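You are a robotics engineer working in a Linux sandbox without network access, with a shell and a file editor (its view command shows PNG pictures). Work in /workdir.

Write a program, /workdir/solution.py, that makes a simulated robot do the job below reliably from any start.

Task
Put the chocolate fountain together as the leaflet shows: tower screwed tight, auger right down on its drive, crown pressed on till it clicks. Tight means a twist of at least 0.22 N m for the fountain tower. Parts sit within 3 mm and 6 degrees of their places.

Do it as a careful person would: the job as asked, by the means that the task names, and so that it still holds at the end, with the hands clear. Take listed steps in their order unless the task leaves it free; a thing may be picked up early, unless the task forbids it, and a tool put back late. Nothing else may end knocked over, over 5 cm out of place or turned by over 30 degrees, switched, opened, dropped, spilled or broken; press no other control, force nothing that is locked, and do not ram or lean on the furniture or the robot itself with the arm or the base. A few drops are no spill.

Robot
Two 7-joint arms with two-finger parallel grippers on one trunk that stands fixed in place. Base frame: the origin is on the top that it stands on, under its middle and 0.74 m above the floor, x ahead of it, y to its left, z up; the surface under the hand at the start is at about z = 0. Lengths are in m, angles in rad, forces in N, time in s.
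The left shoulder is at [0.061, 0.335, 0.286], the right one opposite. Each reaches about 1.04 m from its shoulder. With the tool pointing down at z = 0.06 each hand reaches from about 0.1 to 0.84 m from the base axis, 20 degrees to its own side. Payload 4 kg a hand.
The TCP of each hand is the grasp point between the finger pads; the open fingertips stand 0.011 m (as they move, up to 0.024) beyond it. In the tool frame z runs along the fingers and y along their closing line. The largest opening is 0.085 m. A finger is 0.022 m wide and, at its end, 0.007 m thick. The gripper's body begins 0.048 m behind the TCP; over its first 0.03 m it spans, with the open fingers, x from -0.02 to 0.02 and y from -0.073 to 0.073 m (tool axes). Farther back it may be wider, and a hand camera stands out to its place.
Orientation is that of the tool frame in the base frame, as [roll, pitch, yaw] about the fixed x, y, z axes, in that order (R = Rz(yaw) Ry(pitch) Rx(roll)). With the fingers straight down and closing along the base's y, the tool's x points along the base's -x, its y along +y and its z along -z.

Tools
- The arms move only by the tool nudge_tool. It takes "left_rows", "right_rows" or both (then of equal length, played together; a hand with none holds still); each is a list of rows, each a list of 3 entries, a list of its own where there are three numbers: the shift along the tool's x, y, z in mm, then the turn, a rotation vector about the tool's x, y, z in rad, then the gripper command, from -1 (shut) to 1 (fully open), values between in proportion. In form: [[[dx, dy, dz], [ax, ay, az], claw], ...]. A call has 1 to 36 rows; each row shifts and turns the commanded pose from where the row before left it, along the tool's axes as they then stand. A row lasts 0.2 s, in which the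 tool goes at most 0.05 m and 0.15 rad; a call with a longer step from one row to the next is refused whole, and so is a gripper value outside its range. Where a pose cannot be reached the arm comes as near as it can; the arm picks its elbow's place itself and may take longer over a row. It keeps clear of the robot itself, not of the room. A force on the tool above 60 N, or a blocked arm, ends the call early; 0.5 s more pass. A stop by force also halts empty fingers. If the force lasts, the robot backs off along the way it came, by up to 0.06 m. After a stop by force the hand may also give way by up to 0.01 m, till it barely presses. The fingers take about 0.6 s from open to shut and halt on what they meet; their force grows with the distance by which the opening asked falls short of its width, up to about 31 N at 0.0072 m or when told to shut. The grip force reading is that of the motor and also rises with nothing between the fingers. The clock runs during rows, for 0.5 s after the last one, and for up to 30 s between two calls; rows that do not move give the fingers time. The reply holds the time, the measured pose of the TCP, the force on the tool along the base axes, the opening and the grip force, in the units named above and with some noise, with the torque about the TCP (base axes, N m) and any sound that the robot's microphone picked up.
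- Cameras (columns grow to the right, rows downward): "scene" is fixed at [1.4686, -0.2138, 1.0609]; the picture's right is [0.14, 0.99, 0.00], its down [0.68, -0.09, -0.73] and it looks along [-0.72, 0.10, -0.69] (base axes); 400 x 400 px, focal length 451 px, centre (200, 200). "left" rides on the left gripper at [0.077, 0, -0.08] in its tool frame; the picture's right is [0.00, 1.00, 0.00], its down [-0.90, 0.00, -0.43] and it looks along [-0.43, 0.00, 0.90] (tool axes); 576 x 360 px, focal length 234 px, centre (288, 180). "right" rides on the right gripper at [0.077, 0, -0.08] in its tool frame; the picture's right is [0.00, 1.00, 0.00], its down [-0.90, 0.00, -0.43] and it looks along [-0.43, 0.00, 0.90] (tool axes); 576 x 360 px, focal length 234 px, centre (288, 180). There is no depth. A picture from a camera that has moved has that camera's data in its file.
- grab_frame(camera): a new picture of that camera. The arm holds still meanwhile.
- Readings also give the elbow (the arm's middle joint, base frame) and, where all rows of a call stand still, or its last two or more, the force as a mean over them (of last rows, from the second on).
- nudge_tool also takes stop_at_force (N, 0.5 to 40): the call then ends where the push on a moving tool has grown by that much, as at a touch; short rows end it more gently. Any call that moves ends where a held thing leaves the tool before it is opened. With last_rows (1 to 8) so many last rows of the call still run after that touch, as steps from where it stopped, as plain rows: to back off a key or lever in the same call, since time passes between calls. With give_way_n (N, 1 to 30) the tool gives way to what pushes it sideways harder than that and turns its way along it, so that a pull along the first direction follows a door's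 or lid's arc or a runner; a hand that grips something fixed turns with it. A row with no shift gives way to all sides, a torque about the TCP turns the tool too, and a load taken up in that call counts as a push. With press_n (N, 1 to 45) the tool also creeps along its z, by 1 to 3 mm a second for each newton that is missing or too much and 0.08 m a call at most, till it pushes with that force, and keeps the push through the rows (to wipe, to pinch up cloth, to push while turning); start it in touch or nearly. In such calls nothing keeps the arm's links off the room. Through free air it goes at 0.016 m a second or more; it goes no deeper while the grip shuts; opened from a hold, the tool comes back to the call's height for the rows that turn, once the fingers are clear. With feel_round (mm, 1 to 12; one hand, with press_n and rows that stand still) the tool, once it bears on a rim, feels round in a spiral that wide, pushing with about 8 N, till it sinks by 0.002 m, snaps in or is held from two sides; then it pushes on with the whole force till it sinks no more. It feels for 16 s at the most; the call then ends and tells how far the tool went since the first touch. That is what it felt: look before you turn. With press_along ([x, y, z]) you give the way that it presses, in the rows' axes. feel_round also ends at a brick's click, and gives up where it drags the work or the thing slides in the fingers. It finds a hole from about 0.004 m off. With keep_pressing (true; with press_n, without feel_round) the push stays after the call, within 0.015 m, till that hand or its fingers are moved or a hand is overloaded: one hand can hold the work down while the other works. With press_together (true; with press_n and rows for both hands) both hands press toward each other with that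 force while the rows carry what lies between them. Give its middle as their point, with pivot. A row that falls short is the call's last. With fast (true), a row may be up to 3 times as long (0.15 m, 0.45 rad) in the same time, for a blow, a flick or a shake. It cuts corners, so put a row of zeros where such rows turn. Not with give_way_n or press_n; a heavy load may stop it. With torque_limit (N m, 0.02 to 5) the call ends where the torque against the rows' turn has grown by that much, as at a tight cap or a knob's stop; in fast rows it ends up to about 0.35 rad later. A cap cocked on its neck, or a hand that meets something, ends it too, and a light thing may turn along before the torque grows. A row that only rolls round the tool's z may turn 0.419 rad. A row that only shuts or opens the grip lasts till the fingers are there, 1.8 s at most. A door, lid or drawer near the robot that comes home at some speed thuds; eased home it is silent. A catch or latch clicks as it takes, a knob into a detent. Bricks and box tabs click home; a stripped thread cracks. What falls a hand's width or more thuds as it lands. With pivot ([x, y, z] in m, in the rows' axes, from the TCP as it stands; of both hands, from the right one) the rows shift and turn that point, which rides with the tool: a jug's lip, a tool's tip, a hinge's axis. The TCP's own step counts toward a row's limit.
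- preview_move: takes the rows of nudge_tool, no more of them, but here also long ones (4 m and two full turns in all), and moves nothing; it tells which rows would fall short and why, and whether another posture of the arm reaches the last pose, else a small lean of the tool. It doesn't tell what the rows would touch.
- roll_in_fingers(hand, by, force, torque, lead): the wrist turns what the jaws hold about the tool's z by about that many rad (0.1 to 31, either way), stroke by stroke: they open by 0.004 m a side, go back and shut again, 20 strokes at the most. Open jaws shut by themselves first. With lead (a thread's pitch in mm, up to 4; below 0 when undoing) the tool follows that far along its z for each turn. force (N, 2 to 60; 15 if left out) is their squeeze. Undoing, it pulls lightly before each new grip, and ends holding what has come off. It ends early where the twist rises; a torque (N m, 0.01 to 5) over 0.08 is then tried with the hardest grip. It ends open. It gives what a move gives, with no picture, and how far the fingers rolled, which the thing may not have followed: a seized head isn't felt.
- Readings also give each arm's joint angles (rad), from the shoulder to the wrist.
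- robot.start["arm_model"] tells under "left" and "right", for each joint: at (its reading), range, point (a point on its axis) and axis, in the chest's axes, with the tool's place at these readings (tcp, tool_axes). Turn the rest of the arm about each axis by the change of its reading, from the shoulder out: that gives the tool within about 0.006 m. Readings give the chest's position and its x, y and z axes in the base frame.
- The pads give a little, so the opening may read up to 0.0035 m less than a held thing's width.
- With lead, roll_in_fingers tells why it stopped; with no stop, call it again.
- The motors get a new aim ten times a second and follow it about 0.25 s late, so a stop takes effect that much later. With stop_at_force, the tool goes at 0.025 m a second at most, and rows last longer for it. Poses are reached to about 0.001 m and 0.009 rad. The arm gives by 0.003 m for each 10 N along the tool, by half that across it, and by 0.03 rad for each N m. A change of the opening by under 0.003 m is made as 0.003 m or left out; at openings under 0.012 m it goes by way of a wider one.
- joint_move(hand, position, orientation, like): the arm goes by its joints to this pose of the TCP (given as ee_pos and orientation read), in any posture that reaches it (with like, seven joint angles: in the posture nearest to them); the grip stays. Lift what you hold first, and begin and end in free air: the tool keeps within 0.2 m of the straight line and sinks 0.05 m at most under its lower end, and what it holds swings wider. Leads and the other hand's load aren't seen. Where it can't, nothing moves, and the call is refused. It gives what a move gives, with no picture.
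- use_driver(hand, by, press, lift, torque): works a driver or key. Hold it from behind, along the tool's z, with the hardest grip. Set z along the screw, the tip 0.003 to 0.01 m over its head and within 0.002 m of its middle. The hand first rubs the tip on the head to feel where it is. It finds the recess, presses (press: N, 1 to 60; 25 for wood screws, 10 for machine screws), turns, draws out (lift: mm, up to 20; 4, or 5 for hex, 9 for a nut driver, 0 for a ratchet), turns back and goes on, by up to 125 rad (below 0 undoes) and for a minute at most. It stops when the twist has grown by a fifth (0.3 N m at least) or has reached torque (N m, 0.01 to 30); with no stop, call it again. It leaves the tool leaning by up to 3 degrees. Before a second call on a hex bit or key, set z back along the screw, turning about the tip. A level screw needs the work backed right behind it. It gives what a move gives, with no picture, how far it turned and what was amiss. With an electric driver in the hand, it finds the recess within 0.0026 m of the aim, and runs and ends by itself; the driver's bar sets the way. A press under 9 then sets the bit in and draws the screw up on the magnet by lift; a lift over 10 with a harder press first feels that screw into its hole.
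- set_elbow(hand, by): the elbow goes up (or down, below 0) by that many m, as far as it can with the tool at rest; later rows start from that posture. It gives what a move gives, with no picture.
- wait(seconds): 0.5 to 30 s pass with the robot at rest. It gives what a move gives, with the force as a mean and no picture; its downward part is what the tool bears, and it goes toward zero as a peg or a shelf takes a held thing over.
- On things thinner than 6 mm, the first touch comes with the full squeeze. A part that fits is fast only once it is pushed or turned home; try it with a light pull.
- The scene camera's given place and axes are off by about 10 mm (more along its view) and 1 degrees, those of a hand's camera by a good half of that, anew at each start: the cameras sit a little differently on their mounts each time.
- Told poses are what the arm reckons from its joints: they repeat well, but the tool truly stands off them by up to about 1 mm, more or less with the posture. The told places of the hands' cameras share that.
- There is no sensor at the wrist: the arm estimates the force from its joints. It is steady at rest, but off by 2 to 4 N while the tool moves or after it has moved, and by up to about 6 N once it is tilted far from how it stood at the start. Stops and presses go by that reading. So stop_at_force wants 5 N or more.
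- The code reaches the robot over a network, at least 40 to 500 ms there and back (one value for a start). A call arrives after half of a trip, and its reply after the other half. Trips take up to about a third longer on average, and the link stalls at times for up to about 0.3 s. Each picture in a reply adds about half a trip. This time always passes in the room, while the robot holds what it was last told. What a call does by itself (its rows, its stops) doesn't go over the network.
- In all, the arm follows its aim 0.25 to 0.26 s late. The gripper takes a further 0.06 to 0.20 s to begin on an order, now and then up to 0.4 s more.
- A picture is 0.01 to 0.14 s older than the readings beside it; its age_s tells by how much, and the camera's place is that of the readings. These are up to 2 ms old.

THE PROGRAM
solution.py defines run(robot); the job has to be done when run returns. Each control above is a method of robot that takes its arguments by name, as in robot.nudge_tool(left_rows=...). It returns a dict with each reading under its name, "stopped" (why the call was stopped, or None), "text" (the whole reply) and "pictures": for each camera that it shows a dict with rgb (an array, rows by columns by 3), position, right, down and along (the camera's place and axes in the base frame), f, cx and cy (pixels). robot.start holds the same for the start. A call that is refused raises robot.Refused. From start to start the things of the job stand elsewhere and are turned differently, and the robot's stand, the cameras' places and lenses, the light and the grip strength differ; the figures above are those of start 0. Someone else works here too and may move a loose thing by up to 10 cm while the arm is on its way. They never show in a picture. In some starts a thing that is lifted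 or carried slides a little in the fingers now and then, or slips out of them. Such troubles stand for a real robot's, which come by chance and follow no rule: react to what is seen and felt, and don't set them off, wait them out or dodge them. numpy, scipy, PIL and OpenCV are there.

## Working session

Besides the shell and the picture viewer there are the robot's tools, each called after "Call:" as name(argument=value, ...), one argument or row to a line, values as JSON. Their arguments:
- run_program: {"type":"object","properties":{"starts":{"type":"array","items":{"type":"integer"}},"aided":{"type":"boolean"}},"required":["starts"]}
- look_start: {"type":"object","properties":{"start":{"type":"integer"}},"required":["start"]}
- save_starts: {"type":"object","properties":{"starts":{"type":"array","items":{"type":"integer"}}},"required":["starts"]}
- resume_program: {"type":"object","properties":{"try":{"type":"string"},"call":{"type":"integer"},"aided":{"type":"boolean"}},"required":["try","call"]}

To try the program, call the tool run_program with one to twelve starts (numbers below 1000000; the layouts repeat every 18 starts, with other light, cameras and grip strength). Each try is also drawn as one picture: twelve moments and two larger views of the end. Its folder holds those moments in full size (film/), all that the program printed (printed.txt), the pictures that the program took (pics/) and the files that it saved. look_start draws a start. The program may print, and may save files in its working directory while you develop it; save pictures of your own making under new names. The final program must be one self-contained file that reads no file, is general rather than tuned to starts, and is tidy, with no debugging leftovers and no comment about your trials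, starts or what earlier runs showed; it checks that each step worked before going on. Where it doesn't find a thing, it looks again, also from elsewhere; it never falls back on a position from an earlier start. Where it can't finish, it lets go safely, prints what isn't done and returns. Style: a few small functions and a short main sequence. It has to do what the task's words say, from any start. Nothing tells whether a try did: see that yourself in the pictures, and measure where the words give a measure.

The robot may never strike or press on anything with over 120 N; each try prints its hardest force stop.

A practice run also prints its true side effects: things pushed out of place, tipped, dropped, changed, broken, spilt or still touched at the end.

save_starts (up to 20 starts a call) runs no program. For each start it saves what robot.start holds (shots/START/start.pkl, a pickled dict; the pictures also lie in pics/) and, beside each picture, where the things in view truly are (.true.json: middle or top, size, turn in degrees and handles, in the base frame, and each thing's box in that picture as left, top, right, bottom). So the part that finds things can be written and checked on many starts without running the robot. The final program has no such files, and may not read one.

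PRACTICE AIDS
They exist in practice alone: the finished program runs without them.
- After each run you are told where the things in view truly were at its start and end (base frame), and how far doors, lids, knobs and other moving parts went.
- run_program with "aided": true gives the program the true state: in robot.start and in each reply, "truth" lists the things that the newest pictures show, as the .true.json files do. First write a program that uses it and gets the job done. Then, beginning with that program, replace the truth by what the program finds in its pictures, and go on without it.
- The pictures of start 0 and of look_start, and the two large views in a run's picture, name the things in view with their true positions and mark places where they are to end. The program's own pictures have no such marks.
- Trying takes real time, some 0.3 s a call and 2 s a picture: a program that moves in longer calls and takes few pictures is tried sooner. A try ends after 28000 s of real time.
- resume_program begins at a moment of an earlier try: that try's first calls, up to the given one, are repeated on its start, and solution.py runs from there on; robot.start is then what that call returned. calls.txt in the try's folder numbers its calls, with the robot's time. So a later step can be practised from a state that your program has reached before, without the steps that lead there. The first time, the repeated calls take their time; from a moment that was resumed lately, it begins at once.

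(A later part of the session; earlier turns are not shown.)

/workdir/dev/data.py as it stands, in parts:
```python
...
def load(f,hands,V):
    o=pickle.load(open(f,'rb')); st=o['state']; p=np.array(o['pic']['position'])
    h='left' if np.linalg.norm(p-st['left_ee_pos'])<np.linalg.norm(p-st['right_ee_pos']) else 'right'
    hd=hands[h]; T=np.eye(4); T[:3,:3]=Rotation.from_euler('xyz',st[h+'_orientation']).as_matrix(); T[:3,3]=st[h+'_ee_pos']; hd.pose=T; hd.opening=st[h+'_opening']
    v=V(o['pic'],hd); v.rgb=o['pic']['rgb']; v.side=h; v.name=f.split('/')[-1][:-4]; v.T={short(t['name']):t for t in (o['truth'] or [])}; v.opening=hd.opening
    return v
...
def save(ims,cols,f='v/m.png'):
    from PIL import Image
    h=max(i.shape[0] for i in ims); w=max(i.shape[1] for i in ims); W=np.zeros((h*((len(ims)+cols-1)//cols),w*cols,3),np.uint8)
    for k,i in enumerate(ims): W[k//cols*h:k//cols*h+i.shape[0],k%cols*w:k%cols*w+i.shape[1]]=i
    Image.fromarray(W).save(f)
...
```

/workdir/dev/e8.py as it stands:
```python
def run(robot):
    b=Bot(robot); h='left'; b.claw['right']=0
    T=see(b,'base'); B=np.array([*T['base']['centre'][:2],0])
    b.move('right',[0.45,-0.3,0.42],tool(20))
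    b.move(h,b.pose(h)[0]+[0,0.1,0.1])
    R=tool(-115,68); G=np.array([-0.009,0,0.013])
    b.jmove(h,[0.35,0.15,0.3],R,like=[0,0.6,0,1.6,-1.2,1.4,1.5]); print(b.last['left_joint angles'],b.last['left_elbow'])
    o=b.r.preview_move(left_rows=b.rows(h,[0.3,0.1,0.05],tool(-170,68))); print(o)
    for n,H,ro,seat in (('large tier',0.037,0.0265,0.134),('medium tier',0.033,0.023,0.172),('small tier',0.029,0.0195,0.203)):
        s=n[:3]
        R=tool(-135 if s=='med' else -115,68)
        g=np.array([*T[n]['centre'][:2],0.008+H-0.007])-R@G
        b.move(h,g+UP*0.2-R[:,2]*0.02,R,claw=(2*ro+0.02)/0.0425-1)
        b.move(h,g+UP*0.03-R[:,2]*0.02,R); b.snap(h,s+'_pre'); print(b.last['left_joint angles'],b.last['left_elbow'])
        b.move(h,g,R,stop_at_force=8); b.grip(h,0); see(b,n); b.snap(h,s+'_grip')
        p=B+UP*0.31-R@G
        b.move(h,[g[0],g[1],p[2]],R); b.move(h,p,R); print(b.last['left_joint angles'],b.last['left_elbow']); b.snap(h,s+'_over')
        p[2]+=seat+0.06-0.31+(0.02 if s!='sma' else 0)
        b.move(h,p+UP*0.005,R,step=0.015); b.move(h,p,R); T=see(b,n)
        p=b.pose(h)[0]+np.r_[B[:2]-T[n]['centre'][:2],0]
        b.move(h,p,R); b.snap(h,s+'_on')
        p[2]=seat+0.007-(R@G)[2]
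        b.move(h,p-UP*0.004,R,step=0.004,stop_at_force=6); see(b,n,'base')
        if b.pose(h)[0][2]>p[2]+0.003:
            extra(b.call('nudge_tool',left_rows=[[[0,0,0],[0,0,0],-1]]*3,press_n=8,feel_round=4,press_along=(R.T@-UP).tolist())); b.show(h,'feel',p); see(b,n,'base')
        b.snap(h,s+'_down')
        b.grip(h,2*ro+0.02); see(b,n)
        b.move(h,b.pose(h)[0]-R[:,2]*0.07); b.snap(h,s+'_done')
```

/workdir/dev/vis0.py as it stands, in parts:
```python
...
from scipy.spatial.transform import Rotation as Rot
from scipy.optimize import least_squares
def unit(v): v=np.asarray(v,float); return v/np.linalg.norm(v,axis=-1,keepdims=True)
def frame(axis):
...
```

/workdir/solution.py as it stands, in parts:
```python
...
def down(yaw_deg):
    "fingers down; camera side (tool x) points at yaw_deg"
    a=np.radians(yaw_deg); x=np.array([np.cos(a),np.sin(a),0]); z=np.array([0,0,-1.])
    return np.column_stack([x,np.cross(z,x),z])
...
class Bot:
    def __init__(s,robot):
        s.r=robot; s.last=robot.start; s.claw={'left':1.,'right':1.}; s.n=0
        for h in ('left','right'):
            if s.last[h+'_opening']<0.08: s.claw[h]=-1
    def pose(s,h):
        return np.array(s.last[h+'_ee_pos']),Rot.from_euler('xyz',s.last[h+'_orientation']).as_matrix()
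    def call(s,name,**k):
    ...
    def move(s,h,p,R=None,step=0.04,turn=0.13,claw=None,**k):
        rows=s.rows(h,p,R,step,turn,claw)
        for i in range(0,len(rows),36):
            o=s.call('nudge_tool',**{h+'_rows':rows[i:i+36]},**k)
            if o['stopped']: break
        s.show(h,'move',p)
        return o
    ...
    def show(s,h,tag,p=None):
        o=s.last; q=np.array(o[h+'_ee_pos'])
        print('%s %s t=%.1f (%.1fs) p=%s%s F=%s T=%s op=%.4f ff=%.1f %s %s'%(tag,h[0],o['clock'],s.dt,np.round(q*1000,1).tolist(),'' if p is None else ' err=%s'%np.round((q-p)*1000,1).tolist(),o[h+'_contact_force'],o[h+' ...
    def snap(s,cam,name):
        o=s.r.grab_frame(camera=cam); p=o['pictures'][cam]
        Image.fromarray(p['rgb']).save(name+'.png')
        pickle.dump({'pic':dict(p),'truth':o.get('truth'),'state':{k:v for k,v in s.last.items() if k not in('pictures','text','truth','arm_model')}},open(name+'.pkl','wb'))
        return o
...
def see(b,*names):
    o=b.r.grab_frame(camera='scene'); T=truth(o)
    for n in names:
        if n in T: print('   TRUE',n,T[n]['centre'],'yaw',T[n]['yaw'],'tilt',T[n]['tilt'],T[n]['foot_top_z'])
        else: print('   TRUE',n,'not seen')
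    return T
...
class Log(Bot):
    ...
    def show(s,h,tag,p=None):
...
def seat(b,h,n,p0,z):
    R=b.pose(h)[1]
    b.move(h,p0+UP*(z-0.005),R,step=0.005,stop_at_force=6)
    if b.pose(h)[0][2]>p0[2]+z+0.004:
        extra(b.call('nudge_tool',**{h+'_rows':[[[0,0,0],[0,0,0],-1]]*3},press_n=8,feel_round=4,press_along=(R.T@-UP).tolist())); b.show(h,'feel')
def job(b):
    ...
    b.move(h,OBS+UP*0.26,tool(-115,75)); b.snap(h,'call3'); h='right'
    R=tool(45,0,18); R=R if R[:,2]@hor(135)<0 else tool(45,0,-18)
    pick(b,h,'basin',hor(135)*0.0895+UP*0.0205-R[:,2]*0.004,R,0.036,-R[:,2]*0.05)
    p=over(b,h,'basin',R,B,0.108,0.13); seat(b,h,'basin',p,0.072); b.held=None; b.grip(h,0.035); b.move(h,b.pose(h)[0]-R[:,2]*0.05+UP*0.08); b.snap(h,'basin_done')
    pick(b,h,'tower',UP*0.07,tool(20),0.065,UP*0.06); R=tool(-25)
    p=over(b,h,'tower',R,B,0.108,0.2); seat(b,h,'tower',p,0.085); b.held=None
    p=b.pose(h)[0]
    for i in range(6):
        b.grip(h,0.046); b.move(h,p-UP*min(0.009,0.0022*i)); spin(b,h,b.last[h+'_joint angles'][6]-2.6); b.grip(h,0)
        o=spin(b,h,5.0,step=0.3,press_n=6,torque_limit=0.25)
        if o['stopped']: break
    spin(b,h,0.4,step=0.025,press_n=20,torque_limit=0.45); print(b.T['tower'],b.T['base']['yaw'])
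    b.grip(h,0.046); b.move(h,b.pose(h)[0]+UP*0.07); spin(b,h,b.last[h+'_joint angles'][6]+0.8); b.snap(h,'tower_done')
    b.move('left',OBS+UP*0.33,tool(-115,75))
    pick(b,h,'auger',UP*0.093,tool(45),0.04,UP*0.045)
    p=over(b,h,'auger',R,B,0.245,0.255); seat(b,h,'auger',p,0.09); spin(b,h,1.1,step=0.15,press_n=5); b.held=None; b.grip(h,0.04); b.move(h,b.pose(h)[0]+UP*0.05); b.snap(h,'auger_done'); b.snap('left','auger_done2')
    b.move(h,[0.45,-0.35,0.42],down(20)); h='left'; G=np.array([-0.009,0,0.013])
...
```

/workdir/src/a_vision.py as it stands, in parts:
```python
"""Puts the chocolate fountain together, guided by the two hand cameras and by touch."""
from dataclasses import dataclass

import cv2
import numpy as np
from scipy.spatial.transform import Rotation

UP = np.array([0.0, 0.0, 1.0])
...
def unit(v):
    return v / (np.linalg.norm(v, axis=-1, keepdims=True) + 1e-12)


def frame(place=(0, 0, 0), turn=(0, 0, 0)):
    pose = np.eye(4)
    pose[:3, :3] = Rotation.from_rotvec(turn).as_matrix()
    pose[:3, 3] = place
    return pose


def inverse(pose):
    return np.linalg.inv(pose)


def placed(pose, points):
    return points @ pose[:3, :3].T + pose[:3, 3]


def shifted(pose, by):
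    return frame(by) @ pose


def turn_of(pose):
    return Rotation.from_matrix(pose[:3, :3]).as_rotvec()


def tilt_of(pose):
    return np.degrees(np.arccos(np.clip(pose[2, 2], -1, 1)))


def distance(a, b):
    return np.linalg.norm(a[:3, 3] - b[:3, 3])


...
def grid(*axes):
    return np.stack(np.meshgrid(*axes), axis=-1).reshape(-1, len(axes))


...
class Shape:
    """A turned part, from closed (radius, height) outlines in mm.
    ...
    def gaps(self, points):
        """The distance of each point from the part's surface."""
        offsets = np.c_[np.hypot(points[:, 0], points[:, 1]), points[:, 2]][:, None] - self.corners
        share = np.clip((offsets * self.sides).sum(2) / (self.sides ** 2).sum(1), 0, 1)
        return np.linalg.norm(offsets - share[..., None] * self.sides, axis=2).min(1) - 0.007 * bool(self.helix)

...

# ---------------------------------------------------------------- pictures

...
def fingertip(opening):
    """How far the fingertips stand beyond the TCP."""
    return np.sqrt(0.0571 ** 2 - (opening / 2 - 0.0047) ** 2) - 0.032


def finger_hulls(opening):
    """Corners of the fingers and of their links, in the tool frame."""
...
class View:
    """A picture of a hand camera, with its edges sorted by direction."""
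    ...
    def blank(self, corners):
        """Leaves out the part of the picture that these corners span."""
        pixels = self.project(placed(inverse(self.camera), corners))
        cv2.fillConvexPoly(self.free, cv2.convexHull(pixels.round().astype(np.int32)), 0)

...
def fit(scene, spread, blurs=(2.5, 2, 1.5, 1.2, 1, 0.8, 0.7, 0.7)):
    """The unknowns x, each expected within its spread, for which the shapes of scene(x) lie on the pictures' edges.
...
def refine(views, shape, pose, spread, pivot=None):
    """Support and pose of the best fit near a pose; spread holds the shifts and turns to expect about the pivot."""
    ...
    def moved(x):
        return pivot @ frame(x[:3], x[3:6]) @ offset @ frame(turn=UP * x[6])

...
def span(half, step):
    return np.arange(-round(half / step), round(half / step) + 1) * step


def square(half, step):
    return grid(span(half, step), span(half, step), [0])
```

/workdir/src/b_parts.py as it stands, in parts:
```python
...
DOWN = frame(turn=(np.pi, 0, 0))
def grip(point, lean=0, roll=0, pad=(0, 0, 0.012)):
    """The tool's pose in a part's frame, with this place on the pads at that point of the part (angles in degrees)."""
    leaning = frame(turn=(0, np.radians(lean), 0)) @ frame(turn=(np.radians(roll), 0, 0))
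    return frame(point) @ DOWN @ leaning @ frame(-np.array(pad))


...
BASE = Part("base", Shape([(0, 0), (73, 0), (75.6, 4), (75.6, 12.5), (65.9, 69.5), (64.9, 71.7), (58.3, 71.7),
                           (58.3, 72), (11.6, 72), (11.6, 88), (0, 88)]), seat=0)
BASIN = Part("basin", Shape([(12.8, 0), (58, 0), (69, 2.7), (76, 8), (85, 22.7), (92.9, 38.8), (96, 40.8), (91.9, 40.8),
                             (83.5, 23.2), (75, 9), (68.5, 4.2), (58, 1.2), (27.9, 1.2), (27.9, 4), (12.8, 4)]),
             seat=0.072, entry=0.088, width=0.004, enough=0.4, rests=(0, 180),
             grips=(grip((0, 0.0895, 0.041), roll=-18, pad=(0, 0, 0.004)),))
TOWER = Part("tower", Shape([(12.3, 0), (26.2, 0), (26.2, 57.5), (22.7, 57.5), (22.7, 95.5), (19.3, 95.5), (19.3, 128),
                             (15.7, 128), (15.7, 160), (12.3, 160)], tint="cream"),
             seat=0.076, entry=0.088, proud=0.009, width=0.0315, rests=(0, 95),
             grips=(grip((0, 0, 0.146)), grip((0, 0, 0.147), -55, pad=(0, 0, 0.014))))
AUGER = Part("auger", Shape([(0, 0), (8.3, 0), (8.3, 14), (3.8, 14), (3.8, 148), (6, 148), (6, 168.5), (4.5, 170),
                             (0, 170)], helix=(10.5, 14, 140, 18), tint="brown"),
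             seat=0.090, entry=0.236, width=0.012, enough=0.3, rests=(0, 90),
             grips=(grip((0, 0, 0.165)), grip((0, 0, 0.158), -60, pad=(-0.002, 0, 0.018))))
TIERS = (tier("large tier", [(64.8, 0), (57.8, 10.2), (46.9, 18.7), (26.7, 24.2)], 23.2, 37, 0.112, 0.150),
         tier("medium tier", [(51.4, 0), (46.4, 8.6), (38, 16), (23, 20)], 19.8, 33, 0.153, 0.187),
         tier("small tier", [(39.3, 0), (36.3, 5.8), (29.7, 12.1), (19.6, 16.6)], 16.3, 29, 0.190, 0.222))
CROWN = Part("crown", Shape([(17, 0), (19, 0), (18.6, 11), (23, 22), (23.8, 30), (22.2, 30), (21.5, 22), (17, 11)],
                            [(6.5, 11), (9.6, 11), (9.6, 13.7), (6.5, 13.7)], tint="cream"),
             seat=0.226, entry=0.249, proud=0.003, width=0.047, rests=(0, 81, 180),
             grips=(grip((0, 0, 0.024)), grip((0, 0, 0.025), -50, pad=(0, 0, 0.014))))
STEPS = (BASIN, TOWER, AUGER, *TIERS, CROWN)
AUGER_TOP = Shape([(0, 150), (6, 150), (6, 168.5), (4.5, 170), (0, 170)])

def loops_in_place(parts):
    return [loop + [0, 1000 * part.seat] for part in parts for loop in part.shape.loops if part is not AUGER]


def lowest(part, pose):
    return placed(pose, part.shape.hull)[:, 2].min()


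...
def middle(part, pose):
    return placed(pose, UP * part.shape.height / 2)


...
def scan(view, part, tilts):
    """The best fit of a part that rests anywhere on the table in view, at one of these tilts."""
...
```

```bash
cd /workdir; sed -i 's/width=0.012, enough=0.3,/width=0.012, enough=0.4,/' src/b_parts.py
cat > src/c_hand.py <<'EOF'


# ---------------------------------------------------------------- the hands

TRAVEL_HEIGHT = 0.32


class Trouble(Exception):
    """A step did not work; it may be tried again."""


def at_height(pose, z):
    return shifted(pose, UP * (z - pose[2, 3]))


def between(start, goal, share):
    turned = start @ frame(turn=share * turn_of(inverse(start) @ goal))
    return shifted(turned, share * (goal - start)[:3, 3])


def swing(old, new):
    """The least motion that brings the axis and foot of one pose onto those of another."""
    hinge = np.cross(old[:3, 2], new[:3, 2])
    angle = np.arctan2(np.linalg.norm(hinge), old[:3, 2] @ new[:3, 2])
    return frame(new[:3, 3], unit(hinge) * angle) @ frame(-old[:3, 3])


class Hand:
    def __init__(self, robot, side):
        self.robot, self.side, self.sign = robot, side, 1 if side == "left" else -1
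        self.shoulder = np.array([0.061, 0.335 * self.sign, 0.286])
        self.home = self.pointing_down([0.38, 0.46 * self.sign, 0.42])
        self.mount = np.eye(4)      # where the camera truly sits, seen from its told pose
        self.part = self.held = None        # what the fingers hold, and its pose in the tool frame
        self.claw, self.heard = 1.0, ""
        self.read(robot.start)

    def read(self, reply):
        turn = Rotation.from_euler("xyz", reply[self.side + "_orientation"]).as_rotvec()
        self.pose, self.opening = frame(reply[self.side + "_ee_pos"], turn), reply[self.side + "_opening"]
        self.wrist = reply[self.side + "_joint angles"][6]
        self.twist = np.dot(reply[self.side + "_torque"], UP)
        self.heard += str(reply.get("heard", ""))

    def look(self):
        return View(self.robot.grab_frame(camera=self.side)["pictures"][self.side], self)

    def pointing_down(self, place, turn=0):
        """Fingers down at a place, with the camera on the side away from the shoulder, or turned from there."""
        x, y, _ = place - self.shoulder
        return frame(place, UP * (np.arctan2(y, x) + turn)) @ DOWN

    def strain(self, pose):
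        """How awkward a pose is for this arm."""
        wrist = placed(pose, -0.317 * UP)
        turn = turn_of(pose @ inverse(self.pointing_down(wrist)))
        return (((np.linalg.norm(wrist - self.shoulder) - 0.5) / 0.15) ** 2
                + (max(0, 0.1 - self.sign * wrist[1]) / 0.2) ** 2 + (np.linalg.norm(turn) / 1.8) ** 2)

    def rows(self, path, step, turn):
        rows = []
        for start, goal in zip([self.pose, *path], path):
            way, twist = (goal - start)[:3, 3], turn_of(inverse(start) @ goal)
            count = int(max(np.linalg.norm(way) / step, np.linalg.norm(twist) / turn)) + 1
            for k in range(count):
                shift = way @ between(start, goal, k / count)[:3, :3] * 1000 / count
                rows.append([shift.tolist(), (twist / count).tolist(), self.claw])
        return rows

    def reaches(self, *path):
        try:
            return "every row is in reach" in self.robot.preview_move(
                **{self.side + "_rows": self.rows(path, 1, 4)})["text"]
        except self.robot.Refused:
            return False

    def play(self, rows, **options):
        """Runs rows and tells why they were stopped, if they were."""
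        for first in range(0, len(rows), 36):
            reply = self.robot.nudge_tool(**{self.side + "_rows": rows[first:first + 36]}, **options)
            self.read(reply)
            if self.part and self.opening < 0.4 * self.part.width:
                part, self.part = self.part, None
                raise Trouble(f"the {part.name} slipped out of the fingers")
            if reply["stopped"]:
                return reply["stopped"]
        return None

    def go(self, *path):
        """Moves through free air."""
        stop = self.play(self.rows(path, 0.03 if self.part else 0.04, 0.13))
        if stop or distance(self.pose, path[-1]) > 0.012:
            raise Trouble(f"the {self.side} hand did not arrive: {stop}")

    def creep(self, goal, force=7):
        """Moves slowly, no farther than to a touch."""
        return self.play(self.rows([goal], 0.005, 0.03), stop_at_force=force)

    def spin(self, angle, step=0.4, **options):
        count = int(abs(angle) / step) + 1
        return self.play([[[0, 0, 0], [0, 0, float(angle / count)], self.claw]] * count, **options)

    def press(self, force, rows=4, **options):
        still = [[0, 0, 0], [0, 0, 0], self.claw]
        return self.play([still] * rows, press_n=force, press_along=(-self.pose[2, :3]).tolist(), **options)

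    def fingers(self, opening):
        self.part, self.claw = None, float(np.clip(opening / 0.0425 - 1, -1, 1))
        self.spin(0)

    def close_on(self, part):
        self.fingers(0)
        if abs(self.opening - part.width) > 0.0025 + 0.05 * part.width:
            self.fingers(part.width + 0.02)
            raise Trouble(f"the fingers missed the {part.name}")

    def back_off(self, by=0.07):
        self.go(self.pose @ frame(-by * UP))

    def solid(self, opening):
        """Balls (x, y, z, radius) in the tool frame that stand for the hand, the wrist and what is held."""
        points = [((hull[:, None] + hull) / 2)[np.triu_indices(len(hull))] for hull in finger_hulls(opening)]
        if self.part:
            points.append(placed(self.held, self.part.shape.hull))
        return np.vstack([np.pad(np.vstack(points), ((0, 0), (0, 1))),
                          grid([0.077], [-0.04, 0, 0.04], [-0.095], [0.025]),
                          grid([0], [0], np.arange(-0.115, -0.34, -0.04), [0.048])])
EOF
cat > src/d_bench.py <<'EOF'


# ---------------------------------------------------------------- what is where

LOOKOUTS = [(0.42, -0.05), (0.24, 0.1), (0.58, -0.25), (0.3, -0.22), (0.36, 0.28), (0.55, 0.05), (0.16, -0.05)]


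class Bench:
    """The two hands, the fountain as far as it is built, and the loose parts as last seen."""

    def __init__(self, robot):
        self.hands = [Hand(robot, "right"), Hand(robot, "left")]
        self.axis, self.built, self.loose, self.hints = None, [], {}, {}

    def seat(self, part, above=0):
        return self.axis @ frame(UP * (part.seat + above))

    def top(self):
        return max(0.101, *(part.seat + part.shape.height for part in self.built))

    def room(self, balls, poses, ignore=None):
        """The least distance between these balls, carried through the poses, and the things on the table."""
        points, radii = np.vstack([placed(pose, balls[:, :3]) for pose in poses]), np.tile(balls[:, 3], len(poses))
        things = [(part, self.seat(part)) for part in self.built] + list(self.loose.items())
        return min([(part.shape.gaps(placed(inverse(pose), points)) - radii).min()
                    for part, pose in things if part is not ignore], default=1)

    def route(self, hand, goal, start=None):
        """Up, across and down: high over everything with an empty hand, no higher than needed with a load."""
        start, balls = hand.pose if start is None else start, hand.solid(hand.opening)
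        if distance(start, goal) < 0.02 and np.linalg.norm(turn_of(inverse(start) @ goal)) < 0.1:
            return [goal]
        height = max(start[2, 3], goal[2, 3], 0 if hand.part else TRAVEL_HEIGHT)
        for height in height + np.arange(0, 0.3, 0.03):
            path = [at_height(start, height), at_height(goal, height), goal]
            if self.room(balls, [between(*path[:2], share) for share in np.linspace(0, 1, 14)]) > 0.015:
                break
        return path

    def park(self, hand):
        if distance(hand.pose, hand.home) > 0.02:
            hand.go(*self.route(hand, hand.home))

    def first_in_reach(self, options, what):
        """Of (cost, hand, poses to pass), the cheapest that the arm can do; the other hand makes way."""
        for _, hand, poses in sorted(options, key=lambda option: option[0])[:30]:
            self.park(self.hands[hand is self.hands[0]])
            if hand.reaches(*self.route(hand, poses[0]), *poses[1:]):
                return hand, poses
        raise Trouble(f"no hand reaches {what}")

    def overlook(self, spot, hands=None):
        """A picture from high above a spot."""
        options = [(hand.strain(pose) + (np.linalg.norm(aside) / 0.06) ** 2, hand, [pose])
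                   for hand in hands or self.hands for aside in square(0.12, 0.06)
                   for pose in [hand.pointing_down(aside + [spot[0], spot[1], TRAVEL_HEIGHT])]]
        hand, (pose,) = self.first_in_reach(options, "a place to look from")
        hand.go(*self.route(hand, pose))
        hand.fingers(0.085)
        return hand.look()

    def survey(self, view):
        """Notes the upright loose parts that a picture shows, and blanks them out in it."""
        for part in self.built:
            view.blank(placed(self.seat(part), part.shape.hull))
        for part in (BASIN, *TIERS, TOWER, AUGER, CROWN):
            if part not in self.built and self.note(part, *scan(view, part, [0])):
                view.blank(placed(self.loose[part], part.shape.hull))

    def note(self, part, support, pose):
        if support > part.enough:
            self.loose[part] = pose
        elif support > max(0.2, self.hints.get(part, [0])[0]):
            self.hints[part] = support, middle(part, pose)
        return support > part.enough

    def lose(self, part, near):
        self.loose.pop(part, None)
        self.hints[part] = 1, near

    def find(self, part):
        """Where a loose part is: looks where it was last suspected, then all over the table, in any of its rests."""
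        lookouts = list(LOOKOUTS)
        for _ in range(len(lookouts) + 3):
            if part in self.loose or not lookouts:
                break
            try:
                view = self.overlook(self.hints.pop(part)[1] if part in self.hints else lookouts.pop(0))
            except Trouble:
                continue
            self.survey(view)
            if part not in self.loose:
                self.note(part, *scan(view, part, part.rests[1:]))
        if part not in self.loose:
            raise Trouble(f"the {part.name} is nowhere to be seen")
        return self.loose[part]

    def find_base(self, hand):
        for spot in ([] if self.axis is None else [self.axis[:2, 3]]) + LOOKOUTS:
            support, pose = spot_base(self.overlook(spot, [hand]), [0.4, 0], 0.42)
            if support > BASE.enough:
                self.axis, self.built = frame(pose[:3, 3] * [1, 1, 0]), [BASE]
                return
        raise Trouble("the base is nowhere to be seen")

    def track_fountain(self, view):
        """Measures the fountain's axis anew and tells how far it has moved."""
        shape, spread = Shape(*loops_in_place(self.built)), [0.003, 0.003, 0.001, 0.003, 0.003, 1e-6]
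        support, pose = search(view, shape, [self.axis], square(0.012, 0.002), spread, keep=1)[0]
        if support < 0.3:
            poses = [shifted(self.axis, spot) for spot in square(0.15, 0.05)]
            support, pose = search(view, shape, poses, square(0.026, 0.002), spread)[0]
        if support < 0.3:
            raise Trouble("the fountain is not where it was")
        if BASIN in self.built:
            core = BOSS if TOWER not in self.built else Shape(*loops_in_place(self.built[2:]))
            support, exact = refine([view], core, pose, [0.001, 0.001, 0.0005, 0.002, 0.002, 1e-6])
            pose = exact if support > 0.35 else pose
        old, self.axis = self.axis, frame(placed(pose, UP * (self.top() - 0.03)) * [1, 1, 0])
        return distance(old, self.axis)


def spot_base(view, near, reach):
    """The base in the picture of a camera whose mount is only roughly known."""
    poses = [frame(spot + [*near, 0]) for spot in square(reach, 0.06)]
    shifts = grid(span(0.03, 0.003), span(0.03, 0.003), span(0.02, 0.008))
    return search(view, BASE.shape, poses, shifts, [0.005] * 3 + [0.02] * 3, keep=3)[0]


def fit_mount(hand, views, sightings):
    """The camera mount and the place of the base that agree with all the views."""
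    def scene(x):
        mount, base = inverse(frame(x[:3], x[3:6])), frame([*(sightings[0][:2, 3] + x[6:]), 0])
        return [(view, BASE.shape, mount @ inverse(view.told) @ base) for view in views]

    def misses(x):
        wanted = [placed(inverse(view.camera) @ pose, 0.07 * UP) for view, pose in zip(views, sightings)]
        errors = np.array([placed(seen, 0.07 * UP) for *_, seen in scene(x * spread)]) - wanted
        return np.r_[errors.ravel() / 0.0007, x]

    spread = np.array([0.006, 0.006, 0.01, 0.01, 0.01, 0.01, 0.02, 0.02])
    x = least_squares(misses, np.zeros(8)).x * spread
    x += fit(lambda more: scene(x + more), spread)
    hand.mount = frame(x[:3], x[3:6])
    return frame([*(sightings[0][:2, 3] + x[6:]), 0])


def calibrate(bench, hand):
    """Finds how a hand's camera sits on its mount, from pictures of the base taken from several sides."""
    stations = [((0, 0, 0.21), 0), ((-0.05, 0.05, 0.21), 1.2), ((0.05, 0.06, 0.21), -1.2),
                ((-0.06, 0.1, 0.36), -0.5), ((0.05, -0.08, 0.34), 0.7), ((-0.07, -0.02, 0.22), 0)]
    for _ in range(4):
        bench.find_base(hand)
        views, sightings = [], []
        for offset, turn in stations:
            pose = hand.pointing_down(bench.axis[:3, 3] + offset, turn)
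            if hand.reaches(pose):
                hand.go(pose)
                view = hand.look()
                support, seen = spot_base(view, bench.axis[:2, 3], 0)
                if support < BASE.enough:
                    break
                views.append(view)
                sightings.append(seen)
        if len(views) >= 4:
            bench.axis = fit_mount(hand, views, sightings)
            if min(view.support(BASE.shape, bench.axis) for view in views) > 0.4:
                for view in views[3:5]:
                    bench.survey(view)
                return
    raise Trouble(f"the {hand.side} camera could not be calibrated")
EOF
cat > src/e_steps.py <<'EOF'


# ---------------------------------------------------------------- taking and putting

def lean_of(tool):
    return 180 - tilt_of(tool)


def before(tool):
    """Where the hand waits before it moves in on a grip."""
    return shifted(tool @ frame(-0.02 * UP), 0.035 * UP)


def over_seat(bench, part, held, height):
    """The tool's poses, all round, with the held part upright on the fountain's axis and its foot at a height."""
    return [at_height(bench.axis, height) @ frame(turn=UP * spin) @ inverse(held) for spin in span(np.pi, np.pi / 12)]


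def choose_grip(bench, part, pose):
    """The hand and the tool pose that take a part with the most room and the least strain."""
    level, options = np.arctan2(pose[2, 1], pose[2, 0]), []
    for hand, (rank, grip_pose) in product(bench.hands, enumerate(part.grips)):
        balls = hand.solid(part.width + 0.02)
        later = min(map(hand.strain, over_seat(bench, part, inverse(grip_pose), part.entry)))
        for spin in level + np.arange(0, 2 * np.pi, np.pi / 12):
            tool = pose @ frame(turn=UP * spin) @ grip_pose
            floor = (placed(tool, balls[:, :3])[:, 2] - balls[:, 3]).min() - lowest(part, pose)
            if lean_of(tool) > 78 or floor < -0.003:
                continue
            room = bench.room(balls, [tool, before(tool), shifted(before(tool), 0.05 * UP)], ignore=part)
            outward = unit(tool[:2, 3] - pose[:2, 3]) @ unit(pose[:2, 3] - bench.axis[:2, 3]) * (part is BASIN)
            cost = hand.strain(tool) + later + 5 * rank + max(0, 0.03 - room) / 0.008 + 4 * outward
            if room > 0.002:
                options.append((cost, hand, [before(tool), tool]))
    hand, (_, tool) = bench.first_in_reach(options, f"the {part.name}")
    return hand, tool


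def close_look(hand, part, pose):
    """The exact pose of a part that is expected at a pose, or None."""
    pivot = pose @ frame(UP * part.shape.height / 2)
    poses = [pivot @ frame(turn=turn) @ inverse(pivot) @ pose for turn in square(0.08, 0.08)]
    shifts = grid(span(0.016, 0.002), span(0.016, 0.002), span(0.006, 0.003))
    support, seen = search(hand.look(), part.shape, poses, shifts, [0.002] * 3 + [0.04] * 3)[0]
    return seen if support > 0.8 * part.enough else None


def take(bench, part):
    """Goes to a loose part, makes sure that it lies still, grips it and lifts it a little."""
    pose = bench.find(part)
    hand, tool = choose_grip(bench, part, pose)
    hand.fingers(max(part.width + 0.02, 0.034))
    for _ in range(4):
        hand.go(*bench.route(hand, before(tool)))
        seen = close_look(hand, part, pose)
        if seen is None:
            break
        tool, last = swing(pose, seen) @ tool, tool
        pose = bench.loose[part] = seen
        if distance(tool, last) < 0.002:
            hand.creep(tool, 8)
            hand.close_on(part)
            hand.part, hand.held = part, inverse(hand.pose) @ bench.loose.pop(part)
            bench.origin = pose
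            hand.go(shifted(hand.pose, 0.03 * UP))
            return hand
    bench.lose(part, middle(part, pose))
    raise Trouble(f"the {part.name} is not where it was seen")


def measure_held(hand):
    """Measures how the part sits in the fingers, and returns the picture with the part blanked out."""
    view, shape = hand.look(), hand.part.shape
    expected, pivot = hand.pose @ hand.held, hand.pose @ frame(0.012 * UP)
    turns = grid([0], span(0.4, min(0.05, 0.003 / shape.height)), span(0.15, 0.05) if hand.part is BASIN else [0])
    poses = [pivot @ frame(turn=turn) @ inverse(pivot) @ expected for turn in turns]
    shifts = grid(span(0.009, 0.0015), span(0.0015, 0.0015), span(0.015, 0.0015)) @ hand.pose[:3, :3].T
    spread = [0.002, 0.0007, 0.002, 0.02, 0.04, 0.04]
    unmoved, best = refine([view], shape, expected, spread, pivot), search(view, shape, poses, shifts, spread, pivot)[0]
    support, pose = best if best[0] > unmoved[0] + 0.03 else unmoved
    if support < 0.7 * hand.part.enough:
        raise Trouble(f"the {hand.part.name} does not sit right in the fingers")
    hand.held = inverse(hand.pose) @ pose
    view.blank(placed(pose, shape.hull))
    return view


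def viewpoint(bench, hand, hover):
    """A pose, turned like `hover`, from which the camera sees the fountain beside the held part."""
    camera, side = hover[:3, :3] @ [0.077, 0, -0.08], middle(hand.part, hand.held)[1]
    poses = []
    for way in [-np.sign(side)] if abs(side) > 0.04 else [-1, 1]:
        for depth in np.arange(0.18, 0.45, 0.02):
            place = bench.axis[:3, 3] + UP * (bench.top() - 0.04) - hover[:3, :3] @ [-0.2, 0.55 * way, 1] * depth
            pose = shifted(hover, place - camera - hover[:3, 3])
            if lowest(hand.part, pose @ hand.held) > 0.12 and bench.room(hand.solid(hand.opening), [pose]) > 0.025:
                break
        poses.append(pose)
    return min(poses, key=lambda pose: distance(pose, hand.pose))


def aimed(bench, hand, height):
    """The nearest tool pose with the held part upright on the fountain's axis and its foot at a height."""
    return swing(hand.pose @ hand.held, at_height(bench.axis, height)) @ hand.pose


def centred(bench, hand, height):
    """Like `aimed`, but without a turn."""
    return shifted(hand.pose, (at_height(bench.axis, height) - hand.pose @ hand.held)[:3, 3])


def carry(bench, hand, part):
    """Brings the held part over the fountain, whose place it measures on the way."""
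    for _ in range(5):
        height, options = bench.top() + 0.015, []
        for hover in over_seat(bench, part, hand.held, height):
            seated = shifted(hover, UP * (part.seat - height))
            turn = np.linalg.norm(turn_of(inverse(hand.pose) @ hover))
            if lean_of(hover) < 85:
                options.append((hand.strain(hover) + turn ** 2, hover, seated))
        options = [(cost, hand, [viewpoint(bench, hand, hover), hover, seated])
                   for cost, hover, seated in sorted(options, key=lambda option: option[0])[:10]]
        _, (lookout, *_) = bench.first_in_reach(options, f"the place of the {part.name}")
        hand.go(*bench.route(hand, lookout))
        if bench.track_fountain(measure_held(hand)) < 0.003:
            hand.go(*bench.route(hand, aimed(bench, hand, height + 0.005)))
            measure_held(hand)
            hand.go(aimed(bench, hand, height))
            return
    raise Trouble("the fountain does not stand still")


def lower(bench, hand, part):
    """Lowers the held part down the axis, feeling for the way where it catches; tells whether it got down."""
    rest, slack = part.seat + part.proud, 0.016 if part is AUGER else 0.0025
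    if not hand.creep(centred(bench, hand, part.entry + 0.005), 6):
        hand.creep(centred(bench, hand, rest - 0.003), 6)
    for _ in range(2):
        if (hand.pose @ hand.held)[2, 3] > rest + slack:
            hand.press(8, feel_round=4)
    return (hand.pose @ hand.held)[2, 3] < rest + slack


def let_go(hand):
    hand.fingers(max(hand.opening + 0.018, 0.034))
    hand.back_off()


def put(bench, hand, part):
    for _ in range(3):
        carry(bench, hand, part)
        if lower(bench, hand, part):
            let_go(hand)
            return
        hand.creep(shifted(hand.pose, UP * (bench.top() + 0.02 - (hand.pose @ hand.held)[2, 3])), 15)
    raise Trouble(f"the {part.name} does not go down")


def put_back(bench, hand):
    """Sets the held part down where it was taken from."""
    part = hand.part
    tool = swing(hand.pose @ hand.held, bench.origin) @ hand.pose
    hand.go(*bench.route(hand, shifted(tool, 0.03 * UP)))
    hand.creep(shifted(tool, -0.01 * UP))
    let_go(hand)
    bench.lose(part, middle(part, bench.origin))


def inspect(bench, hand, part):
    """The pose of a part that should be on the fountain, or None if it is not seen there."""
    view = hand.look()
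    if part is not BASIN:
        bench.track_fountain(view)
    shape, wide = (AUGER_TOP, 0.0005) if part is AUGER else (part.shape, 0.002)
    poses = [bench.seat(part) @ frame(turn=turn) for turn in square(0.12 * (shape.height < 0.1), 0.12)]
    shifts = grid(span(3 * wide, 0.0015), span(3 * wide, 0.0015), np.arange(-0.002, 0.05, 0.002))
    support, pose = search(view, shape, poses, shifts, [wide, wide, 0.003] + [20 * wide] * 3,
                           pivot=bench.seat(part) @ frame(UP * shape.height))[0]
    return pose if support > 0.3 else None


# ---------------------------------------------------------------- driving parts home

def from_above(bench, height, opening):
    """Brings a hand, fingers down, over the fountain's axis, and returns it with its pose at that height."""
    options = [(hand.strain(pose), hand, [shifted(pose, 0.05 * UP), pose]) for hand in bench.hands
               for pose in [hand.pointing_down(bench.axis[:3, 3] + UP * height)]]
    hand, (above, _) = bench.first_in_reach(options, "the fountain's top")
    hand.go(*bench.route(hand, above))
    hand.fingers(opening)
    bench.track_fountain(hand.look())
    return hand, hand.pointing_down(bench.axis[:3, 3] + UP * height)


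def screw_tight(bench, pose):
    """Turns the tower stroke by stroke until it resists, then slowly up to its twist."""
    hand, tool = from_above(bench, 0.243, 0.05)
    tool[:2, 3], tight = middle(TOWER, pose)[:2], False
    for _ in range(9):
        hand.spin(hand.wrist - 2.3)
        hand.creep(swing(hand.pose, tool) @ hand.pose)
        hand.close_on(TOWER)
        if hand.spin(4.2, step=0.12, press_n=8, torque_limit=0.22):
            hand.spin(0.5, step=0.02, press_n=20, torque_limit=max(0.05, 0.42 - abs(hand.twist)))
            tight = abs(hand.twist) > 0.3
        hand.fingers(0.05)
        if tight:
            break
    hand.back_off()
    hand.spin(hand.wrist)
    return hand, tight


def turn_in(bench, pose):
    """Turns the auger under a light push, so that it drops over its drive."""
    hand, tool = from_above(bench, pose[2, 3] + AUGER.shape.height + 0.008, 0.034)
    hand.creep(tool)
    hand.close_on(AUGER)
    hand.spin(1.3, step=0.1, press_n=5)
    let_go(hand)
    return hand, True


def press_on(bench, pose):
    """Presses on the crown's rim with both fingertips, harder and harder until it clicks."""
    hand, tool = from_above(bench, pose[2, 3] + CROWN.shape.height + fingertip(0.039) + 0.005, 0.039)
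    hand.creep(tool)
    hand.creep(shifted(tool, -0.012 * UP), 5)
    for force in (10, 16, 24, 32):
        if "snap" not in hand.heard:
            hand.press(force, rows=6)
    hand.back_off(0.05)
    return hand, True


DRIVE_HOME = {TOWER: screw_tight, AUGER: turn_in, CROWN: press_on}


# ---------------------------------------------------------------- the job

def recover(bench):
    """Frees the hands after a step that did not work."""
    for hand in bench.hands:
        try:
            if hand.part:
                put_back(bench, hand)
        except Trouble as trouble:
            print(trouble)


def install(bench, part):
    """Puts a part on the fountain, drives it home if it needs that, and checks that it sits."""
    pose, hand = None, None
    for _ in range(8):
        try:
            if pose is not None and part in DRIVE_HOME:
                hand, fast = DRIVE_HOME[part](bench, pose)
            else:
                hand = take(bench, part)
                hand.heard = ""
                put(bench, hand, part)
                fast = part is not TOWER and (part is not CROWN or "snap" in hand.heard)
            pose = inspect(bench, hand, part)
            if pose is None:
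                bench.lose(part, bench.axis[:3, 3])
            elif fast and abs(pose[2, 3] - part.seat) < (0.005 if part is AUGER else 0.003) and tilt_of(pose) < 4:
                bench.loose.pop(part, None)
                bench.built.append(part)
                return
            elif part not in DRIVE_HOME:
                bench.loose[part] = pose
        except Trouble as trouble:
            print(trouble)
            if part not in bench.loose and part not in bench.hints and hand:
                bench.lose(part, hand.pose[:3, 3])
            recover(bench)
    raise Trouble(f"the {part.name} could not be put in its place")


def run(robot):
    bench = Bench(robot)
    try:
        for hand in reversed(bench.hands):
            calibrate(bench, hand)
        for part in STEPS:
            install(bench, part)
        print("The fountain is put together.")
    except (Trouble, robot.Refused) as trouble:
        print(f"Stopped: {trouble}. Not done:", ", ".join(part.name for part in STEPS if part not in bench.built))
    for hand in bench.hands:
        with suppress(Trouble, robot.Refused):
            bench.park(hand)
EOF
python - <<'EOF'
s=open('/workdir/src/a_vision.py').read()
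s=s.replace('from dataclasses import dataclass\n','from contextlib import suppress\nfrom dataclasses import dataclass\nfrom itertools import product\n').replace('from scipy.spatial','from scipy.optimize import least_squares\nfrom scipy.spatial')
open('/workdir/src/a_vision.py','w').write(s)
s=open('/workdir/src/b_parts.py').read()
s=s.replace('AUGER_TOP =','BOSS = Shape([(0, 77), (11.6, 77), (11.6, 88), (0, 88)])\nAUGER_TOP =')
open('/workdir/src/b_parts.py','w').write(s)
EOF
cat > dev/trace.py <<'EOF'


# ======== dev tracer (not part of the final program)
import pickle as _pk, time as _tm, traceback as _tb
from PIL import Image as _Im
_LOG = open('log.txt', 'w', buffering=1); _S = {'T': {}, 'n': 0, 'clock': 0, 'pic': '-'}
def _l(*a): print('%4.0f' % _S['clock'], *a, file=_LOG)
def _mm(v): return '(' + ','.join('%.1f' % (1000 * x) for x in v) + ')'
def _ps(p): return 'None' if p is None else _mm(p[:3, 3]) + ' t%.1f' % tilt_of(p)
def _err(part, pose):
    t = _S['T'].get(part.name)
    if t is None or pose is None: return ''
    return ' ERR' + _mm(placed(pose, UP * t['size'][2] / 2) - t['centre']) + ' tt%d' % t['tilt']
class _Proxy:
    def __init__(s, r): s.r = r; s.start = r.start; s.Refused = r.Refused; s.see(r.start)
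    def see(s, o):
        _S['clock'] = o.get('clock', _S['clock']); t = o.get('truth') or []
        if isinstance(t, dict): t = t.get('things', [])
        for x in t:
            n = x['name'].replace('fountain ', '').replace('chocolate ', ''); old = _S['T'].get(n); _S['T'][n] = x
            if old and n != _S.get('held') and np.abs(np.array(old['centre']) - x['centre']).max() > 0.0025: _l('   MOVED', n, old['centre'], x['centre'], 't', x['tilt'])
    def __getattr__(s, name):
        def call(**k):
            o = getattr(s.r, name)(**k); _S['n'] += 1; s.see(o)
            if name == 'nudge_tool':
                h = 'left' if 'left_rows' in k else 'right'; opt = {a: b for a, b in k.items() if 'rows' not in a and a != 'press_along'}
                rel = ''
                if _S.get('held') in _S['T']:
                    t = _S['T'][_S['held']]; rel = ' rel' + str(np.round(1000 * Rotation.from_euler('xyz', o[h + '_orientation']).inv().apply(np.array(t['centre']) - o[h + '_ee_pos'])).astype(int).tolist()) + ' t%d z%.0f' % (t['tilt'], 1000 * t['foot_top_z'][0])
                _l('  #%d' % _S['n'], h[0], len(k[h + '_rows']), _mm(o[h + '_ee_pos']), 'op%.1f' % (1000 * o[h + '_opening']), 'q7=%.1f' % o[h + '_joint angles'][6], 'el%.2f' % o[h + '_elbow'][2], ('F%s Tz%.2f' % (o[h + '_contact_force'], o[h + '_torque'][2])) if opt else '', opt or '', rel, ('STOP ' + o['stopped'][:120]) if o['stopped'] else '', o.get('heard', ''))
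            if name == 'preview_move' and 'every row is in reach' not in o['text']: _l('  #%d preview' % _S['n'], list(k)[0][0], o['text'][:150].replace('\n', ' '))
            if name == 'grab_frame': _S['frame'] = o
            return o
        return call
def _wrap(owner, name, show):
    f = getattr(owner, name) if owner else globals()[name]
    def g(*a, **k):
        t = _tm.process_time()
        try: r = f(*a, **k)
        except Trouble as e: _l('TROUBLE in', name, e); raise
        m = show(r, *a)
        if m: _l(name, m, '[%.1fs]' % (_tm.process_time() - t))
        return r
    setattr(owner, name, g) if owner else globals().__setitem__(name, g)
def _look(v, hand):
    _S['pic'] = n = 'p%03d' % _S['n']; o = _S['frame']; _Im.fromarray(o['pictures'][hand.side]['rgb']).save(n + '.png')
    _pk.dump({'pic': dict(o['pictures'][hand.side]), 'T': dict(_S['T']), 'side': hand.side, 'pose': hand.pose, 'opening': hand.opening, 'mount': hand.mount, 'held': hand.held, 'part': hand.part and hand.part.name}, open(n + '.pkl', 'wb')); return n
_wrap(Hand, 'look', _look)
def _fing(r, hand, o):
    if o > 0: _S['held'] = None
_wrap(Hand, 'fingers', _fing); _wrap(Hand, 'close_on', lambda r, h, p: _S.__setitem__('held', p.name))
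_search = search
def search(*a, **k):
    r = _search(*a, **k); _S['sup'] = ' sup' + ','.join('%.2f' % h[0] for h in r[:2]); return r
_wrap(Bench, 'note', lambda r, b, p, s, pose: s > 0.2 and '%s %.2f %s%s' % (p.name, s, _ps(pose), _err(p, pose)))
_wrap(Bench, 'track_fountain', lambda r, b, v: 'moved %.1f %s%s%s' % (1000 * r, _mm(b.axis[:2, 3]), _err(BASE, b.axis), _S['sup']))
_wrap(None, 'spot_base', lambda r, *a: '%.2f %s' % (r[0], _ps(r[1])))
_wrap(None, 'fit_mount', lambda r, h, views, s: '%s %s %s%s %s' % (h.side, _mm(h.mount[:3, 3]), _mm(turn_of(h.mount)), _err(BASE, r), ['%.2f' % v.support(BASE.shape, r) for v in views]))
_wrap(None, 'choose_grip', lambda r, b, p, pose: '%s %s lean %.0f x-head %.0f' % (p.name, r[0].side, lean_of(r[1]), np.degrees(np.arctan2(r[1][1, 0], r[1][0, 0]))))
_wrap(None, 'close_look', lambda r, h, p, pose: _ps(r) + _err(p, r) + _S['sup'])
_wrap(None, 'measure_held', lambda r, h: _mm(h.held[:3, 3]) + ' ax' + _mm(h.held[:3, 2] / 10) + _err(h.part, h.pose @ h.held) + _S['sup'])
_wrap(None, 'lower', lambda r, b, h, p: '%s %s' % (r, _ps(h.pose @ h.held)))
_wrap(None, 'inspect', lambda r, b, h, p: p.name + ' ' + _ps(r) + _err(p, r) + _S['sup'])
_wrap(None, 'install', lambda r, b, p: p.name + ' DONE ' + str(_S['T'].get(p.name, {}).get('foot_top_z')))
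for _n in ('take', 'put', 'put_back'): _wrap(None, _n, lambda *a: None)
_run = run
def run(robot):
    try: _run(_Proxy(robot))
    except Exception: _l(_tb.format_exc()); print(_tb.format_exc()[-400:])
EOF
cat > dev/build.sh <<'EOF'
#!/bin/sh
cd /workdir; cat src/[a-e]_*.py > solution.py; [ "$1" = final ] || cat dev/trace.py >> solution.py; python -c "import ast;ast.parse(open('solution.py').read())" && wc -l solution.py
EOF
chmod +x dev/build.sh; dev/build.sh
```

```text
1083 solution.py
```

Call:
run_program(
  starts=[0,2],
  aided=true,
)

```text
start 0: the program ran to its end; ended at 9 s after 3 calls; force stops 0; side effects: none; picture: runs/012_start0/film.png
truly, at the start (base frame, m): chocolate fountain base middle [0.433, -0.094, 0.051], turned 127.0 degrees; fountain basin middle [0.697, -0.305, 0.029], turned 166.0 degrees; fountain auger middle [0.11, 0.093, 0.093], turned 143.0 degrees; large fountain tier middle [0.363, 0.113, 0.027], turned 163.0 degrees; medium fountain tier middle [0.23, 0.248, 0.024], turned -90.0 degrees; small fountain tier middle [0.244, -0.025, 0.023], turned 71.0 degrees; fountain tower middle [0.181, 0.047, 0.088], turned 143.0 degrees; fountain crown middle [0.197, 0.115, 0.023], turned 143.0 degrees; basin board middle [0.64, -0.288, 0.004], turned 131.0 degrees; fountain parts board middle [0.245, 0.099, 0.011], turned 143.0 degrees; fountain leaflet middle [0.467, -0.501, 0.133], turned 142.0 degrees
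truly, at the end (base frame, m): chocolate fountain base middle [0.433, -0.094, 0.051], turned 127.0 degrees; fountain basin middle [0.697, -0.305, 0.029], turned 166.0 degrees; fountain auger middle [0.11, 0.093, 0.093], turned 143.0 degrees; large fountain tier middle [0.363, 0.113, 0.027], turned 163.0 degrees; medium fountain tier middle [0.23, 0.248, 0.024], turned -90.0 degrees; small fountain tier middle [0.244, -0.025, 0.023], turned 71.0 degrees; fountain tower middle [0.181, 0.047, 0.088], turned 143.0 degrees; fountain crown middle [0.197, 0.115, 0.023], turned 143.0 degrees; fountain leaflet middle [0.467, -0.501, 0.133], turned 142.0 degrees
Stopped: the right hand did not arrive: None. Not done: basin, tower, auger, large tier, medium tier, small tier, crown

start 2: the program ran to its end; ended at 7 s after 3 calls; force stops 0; side effects: none; picture: runs/012_start2/film.png
truly, at the start (base frame, m): chocolate fountain base middle [0.389, -0.141, 0.051], turned -139.0 degrees; fountain basin middle [0.606, -0.329, 0.029], turned 141.0 degrees; fountain auger middle [0.081, 0.081, 0.093], turned 135.0 degrees; large fountain tier middle [0.325, 0.062, 0.027], turned -34.0 degrees; medium fountain tier middle [0.26, 0.232, 0.022], turned 17.0 degrees; small fountain tier middle [0.223, -0.046, 0.023], turned 135.0 degrees; fountain tower middle [0.145, 0.025, 0.088], turned 135.0 degrees; fountain crown middle [0.17, 0.09, 0.023], turned 135.0 degrees; basin board middle [0.606, -0.329, 0.004], turned 141.0 degrees; fountain leaflet middle [0.394, -0.53, 0.133], turned 144.0 degrees; fountain parts board middle [0.216, 0.067, 0.011], turned 135.0 degrees
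truly, at the end (base frame, m): chocolate fountain base middle [0.389, -0.141, 0.051], turned -139.0 degrees; fountain basin middle [0.606, -0.329, 0.029], turned 141.0 degrees; fountain auger middle [0.081, 0.081, 0.093], turned 135.0 degrees; large fountain tier middle [0.325, 0.062, 0.027], turned -34.0 degrees; medium fountain tier middle [0.26, 0.232, 0.022], turned 17.0 degrees; small fountain tier middle [0.223, -0.046, 0.023], turned 135.0 degrees; fountain tower middle [0.145, 0.025, 0.088], turned 135.0 degrees; fountain crown middle [0.17, 0.09, 0.023], turned 135.0 degrees; fountain leaflet middle [0.394, -0.53, 0.133], turned 144.0 degrees
Stopped: the right hand did not arrive: None. Not done: basin, tower, auger, large tier, medium tier, small tier, crown
```

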